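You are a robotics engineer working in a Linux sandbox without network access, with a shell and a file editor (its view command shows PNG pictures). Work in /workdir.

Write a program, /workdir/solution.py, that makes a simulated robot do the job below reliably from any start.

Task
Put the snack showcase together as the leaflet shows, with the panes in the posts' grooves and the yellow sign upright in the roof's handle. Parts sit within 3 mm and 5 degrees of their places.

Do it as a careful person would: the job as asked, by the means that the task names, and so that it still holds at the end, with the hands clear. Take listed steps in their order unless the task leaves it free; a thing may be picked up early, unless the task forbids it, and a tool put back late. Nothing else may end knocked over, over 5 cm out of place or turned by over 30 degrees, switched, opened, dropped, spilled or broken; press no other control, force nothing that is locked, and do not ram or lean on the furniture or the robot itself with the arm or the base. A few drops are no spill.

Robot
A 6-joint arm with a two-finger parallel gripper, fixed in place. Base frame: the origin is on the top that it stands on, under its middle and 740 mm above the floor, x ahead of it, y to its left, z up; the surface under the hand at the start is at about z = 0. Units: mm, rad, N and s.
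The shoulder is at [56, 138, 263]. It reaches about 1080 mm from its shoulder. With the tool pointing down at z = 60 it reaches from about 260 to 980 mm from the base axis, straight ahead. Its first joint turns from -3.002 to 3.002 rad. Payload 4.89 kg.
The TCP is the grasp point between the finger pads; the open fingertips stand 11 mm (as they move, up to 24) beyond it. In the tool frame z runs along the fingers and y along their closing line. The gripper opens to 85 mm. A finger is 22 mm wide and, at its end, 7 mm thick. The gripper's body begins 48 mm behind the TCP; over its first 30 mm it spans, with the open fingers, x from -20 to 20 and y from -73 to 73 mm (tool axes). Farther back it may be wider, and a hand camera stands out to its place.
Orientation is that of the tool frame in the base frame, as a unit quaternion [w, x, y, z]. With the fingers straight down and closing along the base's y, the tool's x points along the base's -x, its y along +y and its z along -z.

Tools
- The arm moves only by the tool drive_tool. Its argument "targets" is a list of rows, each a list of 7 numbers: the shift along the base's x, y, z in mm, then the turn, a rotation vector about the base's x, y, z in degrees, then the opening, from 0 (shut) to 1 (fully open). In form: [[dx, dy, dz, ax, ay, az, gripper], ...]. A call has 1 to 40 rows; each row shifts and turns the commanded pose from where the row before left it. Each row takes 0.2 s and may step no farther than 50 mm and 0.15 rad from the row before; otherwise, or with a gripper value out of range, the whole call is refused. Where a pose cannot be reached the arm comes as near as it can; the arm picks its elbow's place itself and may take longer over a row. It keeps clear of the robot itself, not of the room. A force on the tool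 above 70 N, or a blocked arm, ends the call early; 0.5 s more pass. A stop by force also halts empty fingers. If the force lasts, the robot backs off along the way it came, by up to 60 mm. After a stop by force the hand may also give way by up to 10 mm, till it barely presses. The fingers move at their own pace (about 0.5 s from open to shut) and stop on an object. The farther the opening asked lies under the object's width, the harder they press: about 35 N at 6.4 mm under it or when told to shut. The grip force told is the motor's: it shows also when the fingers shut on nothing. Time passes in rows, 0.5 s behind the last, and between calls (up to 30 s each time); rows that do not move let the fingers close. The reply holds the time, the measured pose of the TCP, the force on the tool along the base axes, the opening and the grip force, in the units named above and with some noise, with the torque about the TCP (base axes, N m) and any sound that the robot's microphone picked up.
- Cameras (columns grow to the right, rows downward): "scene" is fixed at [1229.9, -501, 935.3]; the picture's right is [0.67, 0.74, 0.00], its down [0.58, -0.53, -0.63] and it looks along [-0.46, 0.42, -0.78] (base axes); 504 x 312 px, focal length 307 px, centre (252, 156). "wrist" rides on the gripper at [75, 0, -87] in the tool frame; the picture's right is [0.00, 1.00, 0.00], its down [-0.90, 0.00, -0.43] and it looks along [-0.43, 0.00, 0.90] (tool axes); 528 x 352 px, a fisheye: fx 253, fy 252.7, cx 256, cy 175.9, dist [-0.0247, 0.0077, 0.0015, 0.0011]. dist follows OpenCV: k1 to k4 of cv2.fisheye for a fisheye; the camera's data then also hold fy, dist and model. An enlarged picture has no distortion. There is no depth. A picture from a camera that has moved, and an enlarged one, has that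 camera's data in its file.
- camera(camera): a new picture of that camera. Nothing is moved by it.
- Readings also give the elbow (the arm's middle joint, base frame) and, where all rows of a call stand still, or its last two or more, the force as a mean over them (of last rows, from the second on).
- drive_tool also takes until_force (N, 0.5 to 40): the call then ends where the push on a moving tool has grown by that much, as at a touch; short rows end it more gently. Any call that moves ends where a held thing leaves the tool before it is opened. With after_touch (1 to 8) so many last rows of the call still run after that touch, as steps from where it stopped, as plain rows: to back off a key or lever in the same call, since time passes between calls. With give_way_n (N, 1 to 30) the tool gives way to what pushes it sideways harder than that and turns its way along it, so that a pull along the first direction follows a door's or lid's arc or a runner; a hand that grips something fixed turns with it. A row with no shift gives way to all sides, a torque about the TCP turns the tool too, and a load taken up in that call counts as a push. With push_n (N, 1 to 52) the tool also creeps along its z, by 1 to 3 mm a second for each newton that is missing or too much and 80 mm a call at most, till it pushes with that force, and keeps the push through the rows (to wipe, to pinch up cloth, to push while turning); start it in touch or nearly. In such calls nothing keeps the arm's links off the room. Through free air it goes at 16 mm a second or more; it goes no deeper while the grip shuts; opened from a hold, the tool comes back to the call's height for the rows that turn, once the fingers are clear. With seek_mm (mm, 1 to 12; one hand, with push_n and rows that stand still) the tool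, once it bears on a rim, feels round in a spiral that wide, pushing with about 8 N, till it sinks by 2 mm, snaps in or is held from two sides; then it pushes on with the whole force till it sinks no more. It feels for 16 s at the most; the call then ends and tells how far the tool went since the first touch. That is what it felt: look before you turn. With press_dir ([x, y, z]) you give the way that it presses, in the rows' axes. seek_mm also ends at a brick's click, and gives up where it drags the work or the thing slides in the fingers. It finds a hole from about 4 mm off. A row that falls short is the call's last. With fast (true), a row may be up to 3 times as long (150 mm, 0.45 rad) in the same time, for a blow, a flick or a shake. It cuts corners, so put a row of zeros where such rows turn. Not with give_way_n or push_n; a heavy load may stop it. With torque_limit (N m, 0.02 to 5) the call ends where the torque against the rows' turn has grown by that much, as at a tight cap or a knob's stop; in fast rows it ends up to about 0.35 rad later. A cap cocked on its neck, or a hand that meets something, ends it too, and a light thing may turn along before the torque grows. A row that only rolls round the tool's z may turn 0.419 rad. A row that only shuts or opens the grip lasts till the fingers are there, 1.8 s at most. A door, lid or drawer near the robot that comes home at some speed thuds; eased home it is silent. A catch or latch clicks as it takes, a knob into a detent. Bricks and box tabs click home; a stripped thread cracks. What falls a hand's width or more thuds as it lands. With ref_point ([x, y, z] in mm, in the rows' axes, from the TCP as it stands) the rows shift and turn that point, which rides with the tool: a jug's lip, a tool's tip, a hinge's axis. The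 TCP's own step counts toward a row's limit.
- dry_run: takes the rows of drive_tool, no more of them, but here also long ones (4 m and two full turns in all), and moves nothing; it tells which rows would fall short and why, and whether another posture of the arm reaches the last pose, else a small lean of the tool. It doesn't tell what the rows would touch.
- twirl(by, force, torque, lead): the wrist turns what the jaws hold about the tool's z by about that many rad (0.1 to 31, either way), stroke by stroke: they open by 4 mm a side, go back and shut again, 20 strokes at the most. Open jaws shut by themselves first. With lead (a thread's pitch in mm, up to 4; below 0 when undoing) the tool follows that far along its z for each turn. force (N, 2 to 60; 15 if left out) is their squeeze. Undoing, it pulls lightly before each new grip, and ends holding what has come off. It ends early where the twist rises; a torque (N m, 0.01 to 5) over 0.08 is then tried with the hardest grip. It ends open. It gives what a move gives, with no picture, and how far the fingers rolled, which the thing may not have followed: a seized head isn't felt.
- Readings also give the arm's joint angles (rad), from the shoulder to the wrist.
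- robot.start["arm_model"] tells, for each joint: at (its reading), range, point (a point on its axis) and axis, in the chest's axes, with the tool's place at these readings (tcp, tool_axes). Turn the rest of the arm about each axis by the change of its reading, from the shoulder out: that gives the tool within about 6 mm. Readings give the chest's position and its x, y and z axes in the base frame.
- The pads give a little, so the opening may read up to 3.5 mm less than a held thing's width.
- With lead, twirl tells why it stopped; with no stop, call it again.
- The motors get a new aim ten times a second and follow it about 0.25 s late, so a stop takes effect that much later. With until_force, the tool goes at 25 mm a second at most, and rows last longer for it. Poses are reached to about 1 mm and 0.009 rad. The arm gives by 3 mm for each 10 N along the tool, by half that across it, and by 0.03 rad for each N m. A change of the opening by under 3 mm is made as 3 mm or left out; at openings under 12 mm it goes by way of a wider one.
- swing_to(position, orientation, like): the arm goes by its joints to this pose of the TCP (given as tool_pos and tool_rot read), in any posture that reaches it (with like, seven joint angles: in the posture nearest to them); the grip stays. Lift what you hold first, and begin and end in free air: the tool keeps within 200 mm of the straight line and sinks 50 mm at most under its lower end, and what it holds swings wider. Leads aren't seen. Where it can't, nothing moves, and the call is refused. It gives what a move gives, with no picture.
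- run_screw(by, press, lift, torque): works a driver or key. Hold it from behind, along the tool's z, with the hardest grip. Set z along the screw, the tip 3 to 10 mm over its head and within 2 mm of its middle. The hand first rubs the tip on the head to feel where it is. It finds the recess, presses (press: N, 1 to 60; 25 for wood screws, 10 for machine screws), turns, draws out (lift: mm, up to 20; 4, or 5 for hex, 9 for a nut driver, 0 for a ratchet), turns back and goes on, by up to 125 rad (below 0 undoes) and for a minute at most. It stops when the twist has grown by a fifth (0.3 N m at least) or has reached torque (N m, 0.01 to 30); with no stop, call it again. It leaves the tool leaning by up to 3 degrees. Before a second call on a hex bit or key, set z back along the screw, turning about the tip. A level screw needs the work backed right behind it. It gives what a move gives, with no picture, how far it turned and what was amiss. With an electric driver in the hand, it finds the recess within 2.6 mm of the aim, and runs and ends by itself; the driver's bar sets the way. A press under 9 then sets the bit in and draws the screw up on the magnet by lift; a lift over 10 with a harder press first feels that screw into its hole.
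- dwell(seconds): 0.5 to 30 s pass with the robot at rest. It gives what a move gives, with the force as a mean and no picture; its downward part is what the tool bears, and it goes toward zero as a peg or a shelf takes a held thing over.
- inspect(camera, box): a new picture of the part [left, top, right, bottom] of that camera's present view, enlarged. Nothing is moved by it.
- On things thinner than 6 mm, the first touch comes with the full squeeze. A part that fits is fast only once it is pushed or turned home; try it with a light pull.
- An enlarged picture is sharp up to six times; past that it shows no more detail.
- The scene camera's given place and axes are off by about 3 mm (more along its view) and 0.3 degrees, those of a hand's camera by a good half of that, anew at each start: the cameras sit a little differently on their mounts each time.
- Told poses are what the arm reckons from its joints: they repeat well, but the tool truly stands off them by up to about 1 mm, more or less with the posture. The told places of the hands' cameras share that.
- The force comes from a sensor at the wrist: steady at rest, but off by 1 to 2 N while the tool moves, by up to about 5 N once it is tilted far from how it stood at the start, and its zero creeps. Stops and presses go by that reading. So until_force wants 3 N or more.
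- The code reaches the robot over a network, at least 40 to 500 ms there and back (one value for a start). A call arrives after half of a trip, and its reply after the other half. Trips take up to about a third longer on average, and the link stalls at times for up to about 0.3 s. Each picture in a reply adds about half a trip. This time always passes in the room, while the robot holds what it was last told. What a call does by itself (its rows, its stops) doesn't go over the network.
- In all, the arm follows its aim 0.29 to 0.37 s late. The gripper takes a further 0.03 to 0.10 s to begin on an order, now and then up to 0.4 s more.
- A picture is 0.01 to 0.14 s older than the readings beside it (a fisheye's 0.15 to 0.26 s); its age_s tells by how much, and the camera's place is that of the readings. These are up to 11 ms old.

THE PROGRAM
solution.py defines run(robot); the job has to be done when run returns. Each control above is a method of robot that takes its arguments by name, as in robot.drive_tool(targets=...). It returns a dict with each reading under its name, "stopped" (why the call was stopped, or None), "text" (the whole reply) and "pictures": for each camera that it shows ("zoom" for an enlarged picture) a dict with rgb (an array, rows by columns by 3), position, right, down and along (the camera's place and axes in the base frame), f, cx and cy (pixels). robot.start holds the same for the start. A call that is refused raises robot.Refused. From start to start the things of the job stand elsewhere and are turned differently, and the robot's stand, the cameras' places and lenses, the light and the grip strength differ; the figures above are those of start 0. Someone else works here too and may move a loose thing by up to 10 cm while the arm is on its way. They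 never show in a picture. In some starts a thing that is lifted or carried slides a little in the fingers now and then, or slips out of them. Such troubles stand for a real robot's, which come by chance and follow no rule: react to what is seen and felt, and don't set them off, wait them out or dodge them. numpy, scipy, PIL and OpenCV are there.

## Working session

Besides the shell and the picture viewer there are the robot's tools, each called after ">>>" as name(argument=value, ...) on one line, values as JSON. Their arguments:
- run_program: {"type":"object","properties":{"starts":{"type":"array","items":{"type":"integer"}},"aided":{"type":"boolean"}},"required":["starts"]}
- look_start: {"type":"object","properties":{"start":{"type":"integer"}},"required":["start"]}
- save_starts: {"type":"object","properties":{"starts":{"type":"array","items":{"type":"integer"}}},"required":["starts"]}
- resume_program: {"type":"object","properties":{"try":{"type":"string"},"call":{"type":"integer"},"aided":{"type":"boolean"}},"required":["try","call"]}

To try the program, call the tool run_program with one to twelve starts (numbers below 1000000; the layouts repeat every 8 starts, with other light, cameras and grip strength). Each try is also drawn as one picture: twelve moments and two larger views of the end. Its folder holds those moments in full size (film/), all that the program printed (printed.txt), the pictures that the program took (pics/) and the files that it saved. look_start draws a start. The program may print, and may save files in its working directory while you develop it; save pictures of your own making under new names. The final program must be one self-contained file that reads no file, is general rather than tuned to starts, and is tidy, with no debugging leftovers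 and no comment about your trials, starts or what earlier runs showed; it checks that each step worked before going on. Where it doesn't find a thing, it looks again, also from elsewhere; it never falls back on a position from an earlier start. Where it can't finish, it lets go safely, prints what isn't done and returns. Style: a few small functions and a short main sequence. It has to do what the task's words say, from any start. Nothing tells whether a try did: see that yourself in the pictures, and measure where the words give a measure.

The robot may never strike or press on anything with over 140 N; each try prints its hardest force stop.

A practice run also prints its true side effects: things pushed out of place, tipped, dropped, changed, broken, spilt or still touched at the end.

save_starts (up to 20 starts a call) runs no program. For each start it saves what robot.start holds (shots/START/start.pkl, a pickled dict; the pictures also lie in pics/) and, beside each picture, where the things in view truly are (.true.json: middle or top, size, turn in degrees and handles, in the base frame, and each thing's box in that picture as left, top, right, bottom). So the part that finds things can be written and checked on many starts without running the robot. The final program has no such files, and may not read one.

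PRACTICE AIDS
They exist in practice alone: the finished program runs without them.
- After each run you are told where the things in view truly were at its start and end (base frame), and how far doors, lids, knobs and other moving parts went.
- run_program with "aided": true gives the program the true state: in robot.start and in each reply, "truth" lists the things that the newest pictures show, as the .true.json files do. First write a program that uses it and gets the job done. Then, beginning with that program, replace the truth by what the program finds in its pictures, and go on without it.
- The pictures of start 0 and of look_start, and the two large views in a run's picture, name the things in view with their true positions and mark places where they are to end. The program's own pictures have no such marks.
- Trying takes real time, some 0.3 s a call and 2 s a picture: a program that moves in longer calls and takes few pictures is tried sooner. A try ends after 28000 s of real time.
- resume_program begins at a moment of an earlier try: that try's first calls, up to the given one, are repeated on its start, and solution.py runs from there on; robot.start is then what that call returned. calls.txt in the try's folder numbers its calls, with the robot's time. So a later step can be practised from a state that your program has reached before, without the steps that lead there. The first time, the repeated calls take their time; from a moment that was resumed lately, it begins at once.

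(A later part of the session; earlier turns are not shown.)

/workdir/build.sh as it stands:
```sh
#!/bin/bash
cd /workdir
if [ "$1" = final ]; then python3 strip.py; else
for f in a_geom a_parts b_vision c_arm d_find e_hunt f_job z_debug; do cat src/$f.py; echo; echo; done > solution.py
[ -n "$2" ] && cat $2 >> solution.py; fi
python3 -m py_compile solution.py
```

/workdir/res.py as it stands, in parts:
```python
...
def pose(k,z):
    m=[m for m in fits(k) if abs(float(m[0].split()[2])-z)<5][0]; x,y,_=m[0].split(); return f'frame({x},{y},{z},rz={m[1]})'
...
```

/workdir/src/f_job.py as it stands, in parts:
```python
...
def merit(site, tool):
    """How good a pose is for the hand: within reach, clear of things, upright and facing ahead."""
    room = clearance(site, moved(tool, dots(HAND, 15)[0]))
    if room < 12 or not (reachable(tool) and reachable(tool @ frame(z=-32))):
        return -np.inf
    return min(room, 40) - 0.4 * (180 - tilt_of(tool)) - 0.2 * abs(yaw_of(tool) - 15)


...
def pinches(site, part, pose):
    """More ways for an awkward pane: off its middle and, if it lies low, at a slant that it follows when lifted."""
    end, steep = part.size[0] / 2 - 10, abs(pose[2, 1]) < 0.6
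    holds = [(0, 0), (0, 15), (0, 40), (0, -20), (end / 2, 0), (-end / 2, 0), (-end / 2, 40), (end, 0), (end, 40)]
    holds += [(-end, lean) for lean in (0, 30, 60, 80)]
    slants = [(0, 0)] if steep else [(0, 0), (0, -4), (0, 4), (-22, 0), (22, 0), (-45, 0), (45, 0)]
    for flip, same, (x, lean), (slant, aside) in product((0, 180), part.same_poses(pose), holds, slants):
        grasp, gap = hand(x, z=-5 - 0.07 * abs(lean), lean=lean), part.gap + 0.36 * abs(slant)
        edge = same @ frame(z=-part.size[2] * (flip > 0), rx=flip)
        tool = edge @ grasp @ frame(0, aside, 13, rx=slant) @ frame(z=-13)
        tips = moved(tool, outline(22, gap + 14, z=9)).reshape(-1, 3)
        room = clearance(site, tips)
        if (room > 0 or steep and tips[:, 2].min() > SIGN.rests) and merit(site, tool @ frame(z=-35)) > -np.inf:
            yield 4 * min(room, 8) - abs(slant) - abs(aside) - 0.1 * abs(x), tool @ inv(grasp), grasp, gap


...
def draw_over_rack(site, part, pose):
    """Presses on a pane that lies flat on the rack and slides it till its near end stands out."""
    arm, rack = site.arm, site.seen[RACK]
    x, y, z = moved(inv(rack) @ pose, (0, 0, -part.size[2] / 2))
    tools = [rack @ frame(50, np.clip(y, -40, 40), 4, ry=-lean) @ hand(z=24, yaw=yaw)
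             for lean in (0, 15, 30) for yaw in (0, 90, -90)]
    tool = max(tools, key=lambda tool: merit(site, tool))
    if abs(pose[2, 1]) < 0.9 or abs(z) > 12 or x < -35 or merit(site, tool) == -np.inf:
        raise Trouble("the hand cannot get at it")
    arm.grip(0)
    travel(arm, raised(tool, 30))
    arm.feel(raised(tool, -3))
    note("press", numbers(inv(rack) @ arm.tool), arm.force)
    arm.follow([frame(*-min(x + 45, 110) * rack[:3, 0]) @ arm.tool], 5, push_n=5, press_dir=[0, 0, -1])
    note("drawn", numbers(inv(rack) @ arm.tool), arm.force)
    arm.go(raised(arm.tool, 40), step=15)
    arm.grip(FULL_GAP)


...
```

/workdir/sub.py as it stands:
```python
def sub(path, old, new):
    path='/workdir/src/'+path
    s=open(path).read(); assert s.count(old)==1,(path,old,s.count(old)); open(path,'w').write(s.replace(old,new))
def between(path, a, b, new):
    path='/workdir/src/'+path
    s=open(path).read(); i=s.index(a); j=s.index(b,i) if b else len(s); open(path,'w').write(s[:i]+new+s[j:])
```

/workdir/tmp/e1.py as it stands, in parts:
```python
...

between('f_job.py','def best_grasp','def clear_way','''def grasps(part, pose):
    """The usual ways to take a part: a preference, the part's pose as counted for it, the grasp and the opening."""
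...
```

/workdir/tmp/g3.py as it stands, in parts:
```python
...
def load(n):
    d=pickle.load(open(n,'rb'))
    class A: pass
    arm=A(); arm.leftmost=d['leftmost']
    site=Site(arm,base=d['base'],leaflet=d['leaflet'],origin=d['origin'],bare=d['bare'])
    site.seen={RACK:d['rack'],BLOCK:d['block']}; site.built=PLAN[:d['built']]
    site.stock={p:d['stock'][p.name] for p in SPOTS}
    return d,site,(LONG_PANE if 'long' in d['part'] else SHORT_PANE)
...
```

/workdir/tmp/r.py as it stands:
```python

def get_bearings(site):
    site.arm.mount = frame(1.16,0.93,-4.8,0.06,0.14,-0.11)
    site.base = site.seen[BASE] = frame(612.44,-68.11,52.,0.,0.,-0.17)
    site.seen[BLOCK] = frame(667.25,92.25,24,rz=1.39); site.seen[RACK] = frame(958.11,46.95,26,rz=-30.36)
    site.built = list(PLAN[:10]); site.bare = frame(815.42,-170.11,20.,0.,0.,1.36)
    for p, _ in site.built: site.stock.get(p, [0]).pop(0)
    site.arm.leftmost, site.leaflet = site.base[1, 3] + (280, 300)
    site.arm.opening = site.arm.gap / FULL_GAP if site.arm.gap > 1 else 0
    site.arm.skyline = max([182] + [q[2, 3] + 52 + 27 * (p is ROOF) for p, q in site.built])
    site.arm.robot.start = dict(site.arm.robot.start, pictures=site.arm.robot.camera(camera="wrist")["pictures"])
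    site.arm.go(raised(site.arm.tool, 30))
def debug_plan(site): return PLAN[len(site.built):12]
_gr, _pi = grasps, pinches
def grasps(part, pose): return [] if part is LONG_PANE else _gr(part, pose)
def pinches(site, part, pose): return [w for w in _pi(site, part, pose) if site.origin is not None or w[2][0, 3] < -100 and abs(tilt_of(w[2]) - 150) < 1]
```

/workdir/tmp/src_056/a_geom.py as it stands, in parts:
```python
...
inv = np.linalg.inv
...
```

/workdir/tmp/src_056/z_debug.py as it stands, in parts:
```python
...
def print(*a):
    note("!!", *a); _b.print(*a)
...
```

```bash
cd /workdir && cat res.py tmp/pres.py; grep -vE '^\S+\s+fit' runs/061_start3/log.txt | awk '/DROP/{f=1} f' | cut -c1-220 | head -90
```

```text
"""res.py RUN nbuilt [python lines] -> tmp/r.py : restores the site for resume_program"""
import sys,re
d='runs/'+sys.argv[1]; L=open(d+'/log.txt').read(); n=int(sys.argv[2])
g=lambda pat:','.join(re.search(pat,L)[1].split()[:6])
fits=lambda k:[m for m in re.findall(r'fit\d+ n=%d \[(.*?)\] (\S+) d.*sup (\S+)'%k,L) if float(m[2])>0.55]
def pose(k,z):
    m=[m for m in fits(k) if abs(float(m[0].split()[2])-z)<5][0]; x,y,_=m[0].split(); return f'frame({x},{y},{z},rz={m[1]})'
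bare=re.search(r'grasp tray \[(.*?)\]',L)
open('tmp/r.py','w').write(f'''
def get_bearings(site):
    site.arm.mount = frame({g(r'mount \[(.*?)\]')})
    site.base = site.seen[BASE] = frame({g(r'base \[(.*?)\]')})
    site.seen[BLOCK] = {pose(4,24)}; site.seen[RACK] = {pose(14,26)}
    site.built = list(PLAN[:{n}]); site.bare = {'frame('+','.join(bare[1].split())+')' if bare else None}
    for p, _ in site.built: site.stock.get(p, [0]).pop(0)
    site.arm.leftmost, site.leaflet = site.base[1, 3] + (280, 300)
    site.arm.opening = site.arm.gap / FULL_GAP if site.arm.gap > 1 else 0
    site.arm.skyline = max([182] + [q[2, 3] + 52 + 27 * (p is ROOF) for p, q in site.built])
    site.arm.robot.start = dict(site.arm.robot.start, pictures=site.arm.robot.camera(camera="wrist")["pictures"])
    site.arm.go(raised(site.arm.tool, 30))
''')

_gb = get_bearings
def get_bearings(site):
    _gb(site)
    part = PLAN[len(site.built)][0]
    _keep[:] = site.seen[RACK] @ site.stock[part].pop(0), site.arm.tool
    site.arm.grip(FULL_GAP)
_keep = []
_wh = whereabouts
def whereabouts(site, part, target):
    if _keep:
        site.origin, site.arm.left_at = _keep; _keep.clear()
        return hunt(site, part, site.origin)
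    return _wh(site, part, target)
def debug_plan(site): return PLAN[len(site.built):]
[289:529] DROP 8 short pane 2
[290:531]    reply: t: 530.7 | tool_pos: [950.9, 28.6, 298.0] | tool_rot: [0.123, 0.26, 0.957, -0.05] | ft_force: [-0.2, -0.1, -0.5] | mean force: [-0.26, -0.07, -0.61] | moment: [-0.03, -0.05, 0.01] | finger_gap: 0.0 | 
[290:531] !! short pane: it slipped out of the fingers
[290:531]    at [950.9  28.6 298. ] gap 0.0 F [-0.2 -0.1 -0.5] None
[299:541] follow [0.08 0.05 0.   0.   0.   0.04] 1.0
[308:554] see short pane [ 0.   10.1  -0.4  -4.56  0.    0.  ] 0.19
[327:582] views None
[327:582] fallen [900.77 -69.29  16.24 -78.41  22.   -26.46] -0.77
[331:612] press [  43.22  -39.07   30.5  -119.04  119.18  -15.53] [ 0.1 -0.2  1.5]
[332:616] drawn [ -11.18  -39.36   33.9  -118.75  119.76  -14.35] [ 1.4 -0.8  8. ]
[338:625] follow [0.25 0.18 0.   0.   0.   0.  ] 1.0
[347:638] see short pane [ 0.    8.5  -0.29 -3.84 -0.   -0.  ] 0.29
[366:665] views None
[366:665] fallen [902.   -70.42  14.42  95.8  -28.07 -22.24] -0.77
[370:692] press [  44.13  -39.84   30.7  -119.07  119.41  -15.79] [ 0.2 -0.2  1. ]
[371:696] drawn [ -12.56  -40.74   31.9  -119.45  119.26  -14.77] [ 1.8 -1.3  4.7]
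[377:705] follow [ 0.25  0.2   0.    0.    0.   -0.01] 1.0
[386:718] see short pane [ 0.   -5.23 -0.11  2.36 -0.   -0.  ] 0.38
[405:745] views None
[405:745] fallen [902.85 -71.03  14.51  95.42 -27.91 -22.2 ] -0.77
[409:774] press [  43.76  -40.05   24.   -119.24  119.34  -15.47] [-0.1 -0.2  0.9]
[410:778] drawn [ -14.    -40.37   24.   -118.99  119.31  -15.75] [ 3.2 -2.9  6. ]
[416:787] follow [0.01 0.01 0.   0.   0.   0.  ] 1.0
[425:800] see short pane [ 0.   -4.82 -0.09  2.18  0.    0.  ] 0.38
[444:829] views None
[444:829] fallen [865.19 -65.61  14.89 -76.56  15.45 -19.59] -0.92
[448:856] press [  43.97  -39.62   24.6  -119.03  119.1   -15.45] [0.7 0.2 0.5]
[449:859] drawn [  -6.59  -39.85   23.9  -118.89  119.17  -15.62] [ 3.4 -2.3  6. ]
[455:868] follow [ 0.07  0.08  0.    0.    0.   -0.  ] 1.0
[464:881] see short pane [ 0.    9.09 -0.33 -4.1   0.   -0.  ] 0.31
[483:908] views None
[483:908] fallen [858.9  -64.02  15.47  99.69 -17.11 -15.85] -0.93
[483:908] !! short pane: the hand cannot get at it
[483:908]    at [783.31  45.67 300.73] gap 85.1 F [-0.3  0.1 -0.1] None
[492:933] follow [-0.01  0.05  0.    0.    0.   -0.  ] 1.0
[501:946] see short pane [ 0.   -5.48 -0.12  2.47  0.   -0.  ] 0.38
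[520:974] views None
[520:974] fallen [858.32 -63.61  14.84 101.3  -17.33 -15.01] -0.94
[524:1008] press [  49.75  -39.89   25.5  -127.09  127.37   -0.34] [-0.3  0.   0.4]
[525:1012] drawn [ -20.97  -40.41   24.   -126.99  127.27   -0.46] [ 3.1 -2.1  5.7]
[531:1021] follow [ 0.04  0.15  0.    0.    0.   -0.01] 1.0
[540:1034] see short pane [ 0.    8.16 -0.26 -3.68  0.   -0.  ] 0.27
[559:1062] views None
[559:1062] fallen [856.08 -63.94  13.67 -78.03  14.22 -16.71] -0.93
[559:1062] !! short pane: the hand cannot get at it
[559:1062]    at [782.77  45.39 301.31] gap 85.1 F [-0.2  0.2 -0.4] None
[568:1088] follow [0.24 0.14 0.   0.   0.   0.01] 1.0
[577:1101] see short pane [ 0.   10.15 -0.41 -4.58  0.   -0.  ] 0.35
[596:1130] views None
[596:1130] fallen [854.15 -63.32  16.02 -76.91  12.72 -17.79] -0.93
[600:1161] press [  44.18  -40.03   24.5  -119.67  119.51  -15.52] [-0.2 -0.1  0.6]
[601:1166] drawn [ -28.06  -40.62   24.1  -119.32  119.05  -15.76] [ 2.5 -1.7  4.6]
[607:1175] follow [0.17 0.04 0.   0.   0.   0.  ] 1.0
[616:1188] see short pane [ 0.    9.06 -0.32 -4.09 -0.    0.  ] 0.29
[635:1218] views None
[635:1218] fallen [845.63 -60.2   17.66 -76.95   8.81 -14.55] -0.9
[639:1254] press [  50.45  -40.28   25.    126.98 -127.52    0.4 ] [-0.2 -0.2  0.3]
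[640:1259] drawn [ -36.    -40.77   23.9   126.98 -127.52    0.4 ] [ 2.  -1.7  4.6]
[646:1268] follow [-0.12 -0.06  0.    0.    0.   -0.01] 1.0
[655:1281] see short pane [ 0.   -5.11 -0.1   2.31  0.    0.  ] 0.29
[674:1309] views None
[674:1309] fallen [845.62 -59.24  15.83 101.97 -11.78  -9.94] -0.9
[674:1309] !! short pane: the hand cannot get at it
[674:1309]    at [783.07  45.   301.42] gap 85.1 F [-0.5  0.2 -0.5] None
[683:1341] follow [ 0.24  0.15  0.    0.    0.   -0.02] 1.0
[692:1354] see short pane [ 0.   10.06 -0.4  -4.55 -0.   -0.  ] 0.21
[711:1384] views None
[711:1384] fallen [845.24 -58.96  16.4  -77.81   8.84 -12.62] -0.9
[711:1384] !! short pane: the hand cannot get at it
[711:1384]    at [783.24  45.09 300.45] gap 85.1 F [ 0.2 -0.1 -0.6] None
[720:1417] follow [-0.02  0.13  0.    0.    0.    0.02] 1.0
[729:1430] see short pane [ 0.   -4.97 -0.1   2.24  0.    0.  ] 0.38
[748:1458] views None
[748:1458] fallen [844.91 -59.03  16.32 100.12 -14.66  -8.38] -0.9
[752:1491] press [  50.    -40.25   24.2   127.22 -127.09    0.29] [-0.3  0.1  0.9]
[753:1497] drawn [ -51.73  -39.71   23.8   126.99 -127.21   -0.04] [ 2.5 -2.   4.2]
[759:1505] follow [-0.04 -0.02  0.    0.    0.    0.03] 1.0
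[768:1519] see short pane [ 0.   -5.21 -0.11  2.35  0.    0.  ] 0.29
[787:1547] views None
[787:1547] fallen [844.61 -57.62  15.57 -79.38   9.72 -11.09] -0.87
[791:1578] press [  50.41  -39.97   24.6   127.12 -127.32   -0.34] [-0.2  0.6  0.3]
[792:1584] drawn [ -60.65  -40.05   23.8   127.18 -127.38    0.  ] [ 1.  -1.4  3.9]
[798:1593] follow [0.11 0.32 0.   0.   0.   0.04] 1.0
[807:1606] see short pane [ 0.   -3.13 -0.04  1.41 -0.   -0.  ] 0.27
[826:1634] views None
[826:1634] fallen [843.56 -54.54  16.28  99.63 -11.06  -7.48] -0.86
[830:1671] press [  50.6   -39.91   25.5   127.21 -127.14   -0.1 ] [ 0.5 -0.1 -0.2]
[831:1678] drawn [ -59.66  -39.51   23.9  -127.06  126.99    0.03] [ 1.  -1.5  4.2]
[833:1681] !! the short pane does not go in; not done: short pane, short pane, long pane, long pane, roof, sign
```

```bash
cd /workdir && ls runs/061_start3/film runs/061_start3/pics | head -20; grep -n "" runs/061_start3/calls.txt | sed -n 288,296p | cut -c1-150; ls runs/061_start3/pics | sed -n '60,100p' | tr '\n' ' '; python3 - <<'EOF'
import pickle,numpy as np,cv2
D=pickle.load(open("/workdir/runs/061_start3/fallen326.pkl","rb"))
print(D["truth"]); print(D["rack"])
ims=[cv2.resize(np.ascontiguousarray(v[0]["rgb"][:,:,::-1]),(640,480)) for v in D["views"][:4]]
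cv2.imwrite("/workdir/tmp/v.jpg",np.vstack([np.hstack(ims[:2]),np.hstack(ims[2:4])]))
EOF
```

```text
runs/061_start3/film:
00_0s.png
01_53s.png
02_109s.png
03_176s.png
04_281s.png
05_434s.png
06_665s.png
07_824s.png
08_973s.png
09_1208s.png
10_1407s.png
11_1686s.png

runs/061_start3/pics:
000_scene.json
000_scene.png
000_wrist.json
000_wrist.png
004_wrist.json
288:288 527.0 s drive_tool
289:289 529.1 s drive_tool
290:290 530.7 s drive_tool
291:291 530.9 s camera
292:292 531.3 s camera
293:293 532.9 s drive_tool
294:294 534.9 s drive_tool
295:295 536.6 s drive_tool
296:296 539.6 s drive_tool
126_wrist.png 130_zoom.json 130_zoom.png 135_zoom.json 135_zoom.png 143_wrist.json 143_wrist.png 144_zoom.json 144_zoom.png 156_zoom.json 156_zoom.png 160_zoom.json 160_zoom.png 163_zoom.json 163_zoom.png 166_wrist.json 166_wrist.png 170_zoom.json 170_zoom.png 175_zoom.json 175_zoom.png 185_wrist.json 185_wrist.png 186_zoom.json 186_zoom.png 198_zoom.json 198_zoom.png 201_zoom.json 201_zoom.png 205_zoom.json 205_zoom.png 208_zoom.json 208_zoom.png 211_zoom.json 211_zoom.png 214_zoom.json 214_zoom.png 226_wrist.json 226_wrist.png 227_zoom.json 227_zoom.png [{'name': 'short pane', 'centre': [901.0, -73.0, 17.0], 'size': [150.0, 4.0, 127.0], 'yaw': -31.0, 'tilt': 104, 'foot_top_z': [0.0, 33.0]}, {'name': 'short pane', 'centre': [959.0, 49.0, 70.0], 'size': [150.0, 4.0, 127.0], 'yaw': -31.0, 'tilt': 2, 'foot_top_z': [6.0, 133.0]}, {'name': 'long pane', 'centre': [976.0, 78.0, 70.0], 'size': [250.0, 4.0, 127.0], 'yaw': -31.0, 'tilt': 2, 'foot_top_z': [6.0, 133.0]}, {'name': 'long pane', 'centre': [993.0, 106.0, 70.0], 'size': [250.0, 4.0, 127.0], 'yaw': -31.0, 'tilt': 2, 'foot_top_z': [6.0, 133.0]}, {'name': 'snack sign', 'centre': [926.0, -7.0, 36.0], 'size': [130.0, 3.0, 60.0], 'yaw':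 -31.0, 'tilt': 6, 'foot_top_z': [6.0, 66.0]}]
[[ 8.61233185e-01  5.08209997e-01  0.00000000e+00  9.57930740e+02]
 [-5.08209997e-01  8.61233185e-01 -0.00000000e+00  4.80172097e+01]
 [-0.00000000e+00  0.00000000e+00  1.00000000e+00  2.60000000e+01]
 [ 0.00000000e+00  0.00000000e+00  0.00000000e+00  1.00000000e+00]]
```

View /workdir/tmp/v.jpg

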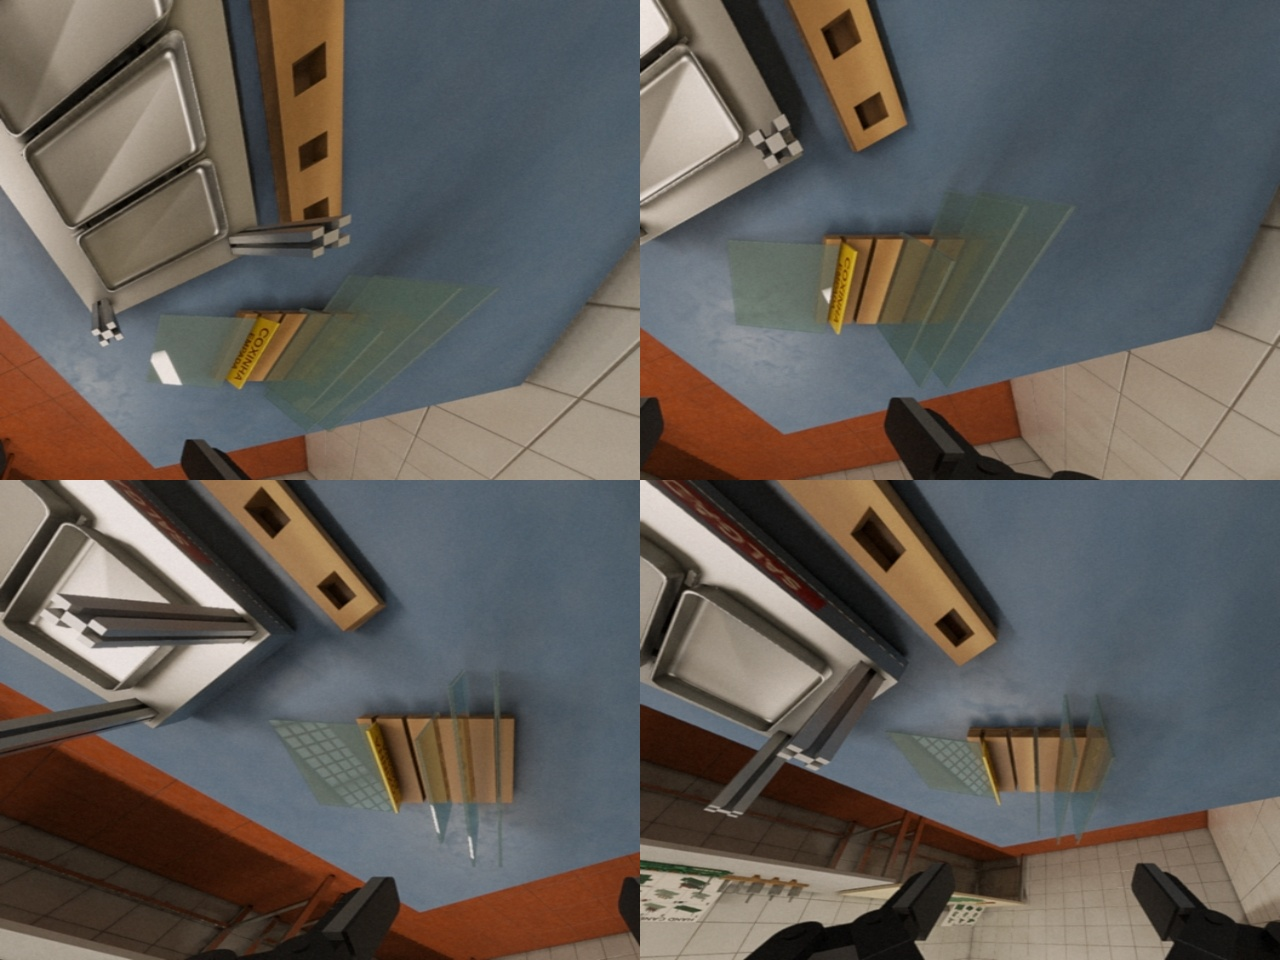

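```bash
cd /workdir && python3 - <<'EOF'
from sub import *
sub('f_job.py','''    slants = [(0, 0)] if steep else [(0, 0), (0, -4), (0, 4), (-22, 0), (22, 0), (-45, 0), (45, 0)]
''','''    slants = [(0, 0), (-14, 0), (14, 0)]
    if not steep:
        slants = [(0, 0), (0, -4), (0, 4), (-22, 0), (22, 0), (-45, 0), (45, 0)]
''')
sub('f_job.py','''            yield 4 * min(room, 8) - abs(slant) - abs(aside) - 0.1 * abs(x), tool @ inv(grasp), grasp, gap
''','''            drawbacks = (5 if steep else 1) * abs(slant) + abs(aside) + 0.1 * abs(x)
            yield 4 * min(room, 8) - drawbacks, tool @ inv(grasp), grasp, gap
''')
sub('f_job.py','''    if abs(pose[2, 1]) < 0.9 or abs(z) > 12 or x < -35 or merit(site, tool) == -np.inf:
''','''    on_rack = abs(pose[2, 1]) > 0.9 and abs(z) < 12 and abs(y) < 80 and x > -35
    if not on_rack or merit(site, tool) == -np.inf:
''')
EOF
cat mkres.sh; sed -n 303,312p runs/061_start7/calls.txt
```

```text
#!/bin/bash
cd /workdir; python3 res.py $1 $2; cat tmp/r.py tmp/pres.py $3 > tmp/x3.py; ./build.sh dev tmp/x3.py
303 651.7 s drive_tool
304 654.0 s drive_tool
305 655.8 s drive_tool
306 656.3 s camera
307 657.0 s camera
308 659.0 s drive_tool
309 661.2 s drive_tool
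310 663.1 s drive_tool
311 666.5 s drive_tool
312 668.2 s drive_tool
```

```bash
cd /workdir && ./mkres.sh 061_start7 8 && tail -22 solution.py | head -30
```

```text
    site.built = list(PLAN[:8]); site.bare = frame(823.13,-173.67,20.,0.,0.,-2.38)
    for p, _ in site.built: site.stock.get(p, [0]).pop(0)
    site.arm.leftmost, site.leaflet = site.base[1, 3] + (280, 300)
    site.arm.opening = site.arm.gap / FULL_GAP if site.arm.gap > 1 else 0
    site.arm.skyline = max([182] + [q[2, 3] + 52 + 27 * (p is ROOF) for p, q in site.built])
    site.arm.robot.start = dict(site.arm.robot.start, pictures=site.arm.robot.camera(camera="wrist")["pictures"])
    site.arm.go(raised(site.arm.tool, 30))

_gb = get_bearings
def get_bearings(site):
    _gb(site)
    part = PLAN[len(site.built)][0]
    _keep[:] = site.seen[RACK] @ site.stock[part].pop(0), site.arm.tool
    site.arm.grip(FULL_GAP)
_keep = []
_wh = whereabouts
def whereabouts(site, part, target):
    if _keep:
        site.origin, site.arm.left_at = _keep; _keep.clear()
        return hunt(site, part, site.origin)
    return _wh(site, part, target)
def debug_plan(site): return PLAN[len(site.built):]
```

>>> resume_program(try="061_start7", call=305, aided=true)

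```text
start 7: the program ran to its end; ended at 1182 s after 163 calls; force stops 0; side effects: none; picture: runs/062_start7/film.png
truly, at the start (base frame, mm): showcase base middle [596.0, -165.0, 29.0], turned -9.0 degrees; water pan middle [247.0, -17.0, 14.0], turned -21.0 degrees; snack tray middle [822.0, -174.0, 10.0], turned -2.0 degrees; snack tray middle [920.0, -222.0, 10.0], turned 6.0 degrees; snack tray middle [1079.0, -201.0, 10.0], turned 12.0 degrees; corner post middle [522.0, 20.0, 84.0], turned 8.0 degrees; corner post middle [582.0, 28.0, 84.0], turned 8.0 degrees; corner post middle [641.0, 36.0, 84.0], turned 8.0 degrees; corner post middle [701.0, 45.0, 84.0], turned 8.0 degrees; short pane middle [913.0, 29.0, 70.0], turned 35.0 degrees; short pane middle [894.0, 56.0, 70.0], turned 35.0 degrees; long pane middle [875.0, 83.0, 70.0], turned 35.0 degrees; long pane middle [856.0, 110.0, 70.0], turned 35.0 degrees; showcase roof middle [266.0, -212.0, 20.0], turned 1.0 degrees; snack sign middle [933.0, 0.0, 36.0], turned 35.0 degrees; post block middle [611.0, 32.0, 12.0], turned 8.0 degrees
truly, at the end (base frame, mm): showcase base middle [596.0, -165.0, 29.0], turned -9.0 degrees; water pan middle [595.0, -165.0, 36.0], turned -9.0 degrees; snack tray middle [596.0, -166.0, 62.0], turned -10.0 degrees; snack tray middle [519.0, -152.0, 62.0], turned -10.0 degrees; snack tray middle [674.0, -178.0, 62.0], turned -10.0 degrees; corner post middle [480.0, -65.0, 102.0], turned -9.0 degrees; corner post middle [737.0, -107.0, 102.0], turned -9.0 degrees; corner post middle [454.0, -223.0, 102.0], turned -9.0 degrees; corner post middle [711.0, -264.0, 102.0], turned -10.0 degrees; short pane middle [880.0, -177.0, 64.0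], turned 0.0 degrees; short pane middle [879.0, -172.0, 64.0], turned 0.0 degrees; long pane middle [892.0, 57.0, 69.0], turned 34.0 degrees; long pane middle [876.0, 81.0, 70.0], turned 34.0 degrees; showcase roof middle [266.0, -212.0, 20.0], turned 1.0 degrees; snack sign middle [947.0, -29.0, 36.0], turned 34.0 degrees; post block middle [612.0, 32.0, 12.0], turned 8.0 degrees
short pane: it has missed a groove
short pane: it has missed a groove
short pane: it has missed a groove
short pane: it has missed a groove
short pane: it has missed a groove
short pane: it has missed a groove
short pane: it has missed a groove
the short pane does not go in; not done: short pane, short pane, long pane, long pane, roof, sign
```

```bash
cd /workdir && grep -vE '^\S+\s+fit' runs/062_start7/log.txt | cut -c1-200 | head -30
```

```text
[22:690] views None
[22:690] fallen [911.45  28.1   76.89 -33.41 -11.19  33.78] -0.57
[22:690] grasp short pane [892.44  54.18 131.13 -19.86  -6.92  34.56] [  0.   0.  -5.   0. 180.   0.] 21.04
[29:732] grab short pane 13.5 [-0.7 -1.2  8. ] [-0.63 -1.83 -4.17 -0.24 -0.68 -0.07]
[34:754] square [ 0.18 -0.03  1.87 -0.23 -0.58  0.23] [-2.7 -0.2  4.8] [ 873.13 -173.67  127.      0.      0.      0.  ]
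[37:767] regrip [-0.    0.11 -0.   -0.13  0.    0.1 ] [-1.2  0.   0.5] 7.5
[37:767] carry 0.0
[40:775] base [-0.64 -0.54 -0.48 -0.    0.    0.12] 1.0
[43:788] side touch -6.61 [-1.6 -3.  -0.9]
[44:792] rock touch [  0.83  -1.1  125.8   -0.11   2.81  -0.31]
[44:792] !! short pane: it has missed a groove
[44:792]    at [ 468.4 -144.2  286.5] gap 7.5 F [-1.5  0.   0.1] stopped in row 15: the force on the tool changed by as much as was asked; the commanded po
[50:814] square [-0.53 -0.83  0.34 -0.33 -0.34  0.16] [-3.8  0.1  8.8] [ 873.13 -173.67  127.      0.      0.      0.  ]
[53:825] regrip [ 0.    0.25 -0.   -0.23  0.   -0.03] [-1.2 -0.2  0.1] 7.5
[53:825] carry 0.0
[56:832] base [-0.1  -0.41 -0.54 -0.    0.    0.12] 1.0
[60:847] side touch -7.7 [-1.9 -2.8 -1.5]
[61:851] rock touch [ -1.19  -0.35 126.12   0.07   3.18  -0.21]
[61:851] !! short pane: it has missed a groove
[61:851]    at [ 467.  -147.7  284.3] gap 7.5 F [-1.5 -0.5  0. ] stopped in row 15: the force on the tool changed by as much as was asked; the commanded po
[67:873]    short [ 872.7 -173.1  106.1] [ 872.2  -173.67  100.1 ]
[67:873] square [-0.48  0.57  0.13  0.21 -0.24 -0.14] [-0.4  0.7  8.2] [ 873.13 -173.67  127.      0.      0.      0.  ]
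[69:877]    short [ 872.7 -174.4  105.9] [ 873.13 -173.67  112.  ]
[70:884] regrip [-0.   -0.69  0.   -0.11  0.   -0.01] [-0.9 -0.2 -0.7] 7.5
[70:884] carry 0.0
[73:891] base [-0.68 -0.11 -0.24  0.    0.   -0.01] 1.0
[77:905] side touch -8.6 [-1.4 -2.5 -0.9]
[78:909] rock touch [ -1.84  -0.23 125.74  -0.3    3.27   0.15]
[78:909] !! short pane: it has missed a groove
[78:909]    at [ 467.  -147.9  283.7] gap 7.5 F [-1.3 -0.3 -0.9] stopped in row 15: the force on the tool changed by as much as was asked; the commanded po
```

```bash
cd /workdir && python3 - <<'EOF'
from sub import *
sub('f_job.py','''    slants = [(0, 0), (-14, 0), (14, 0)]
    if not steep:
        slants = [(0, 0), (0, -4), (0, 4), (-22, 0), (22, 0), (-45, 0), (45, 0)]
''','''    slants = [(0, 0)] if steep else [(0, 0), (0, -4), (0, 4), (-22, 0), (22, 0), (-45, 0), (45, 0)]
''')
sub('f_job.py','''            drawbacks = (5 if steep else 1) * abs(slant) + abs(aside) + 0.1 * abs(x)
            yield 4 * min(room, 8) - drawbacks, tool @ inv(grasp), grasp, gap
''','''            yield 4 * min(room, 8) - abs(slant) - abs(aside) - 0.1 * abs(x), tool @ inv(grasp), grasp, gap
''')
EOF
./build.sh final && awk 'length>120' solution.py; grep -nE "note\(|debug|open\(|pickle" solution.py; wc -l solution.py; python3 -m pyflakes solution.py 2>&1 | head; mkdir -p tmp/src_063 && cp src/* solution.py tmp/src_063/; cat strip.py
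```

```text
1422 solution.py
python3.13: No module named pyflakes
"""src/*.py -> solution.py without the development calls"""
import re
parts=[open(f'src/{n}.py').read().strip('\n') for n in ('a_geom','a_parts','b_vision','c_arm','d_find','e_hunt','f_job')]
text='\n\n\n'.join(parts)+'\n'
lines=[l.rstrip() for l in text.split('\n') if not re.match(r'\s*(note|debug_trouble)\(',l)]
text='\n'.join(lines).replace('debug_plan(site)','PLAN')
assert not re.search(r'\bnote\b|debug|_dump',text)
open('solution.py','w').write(text)
```

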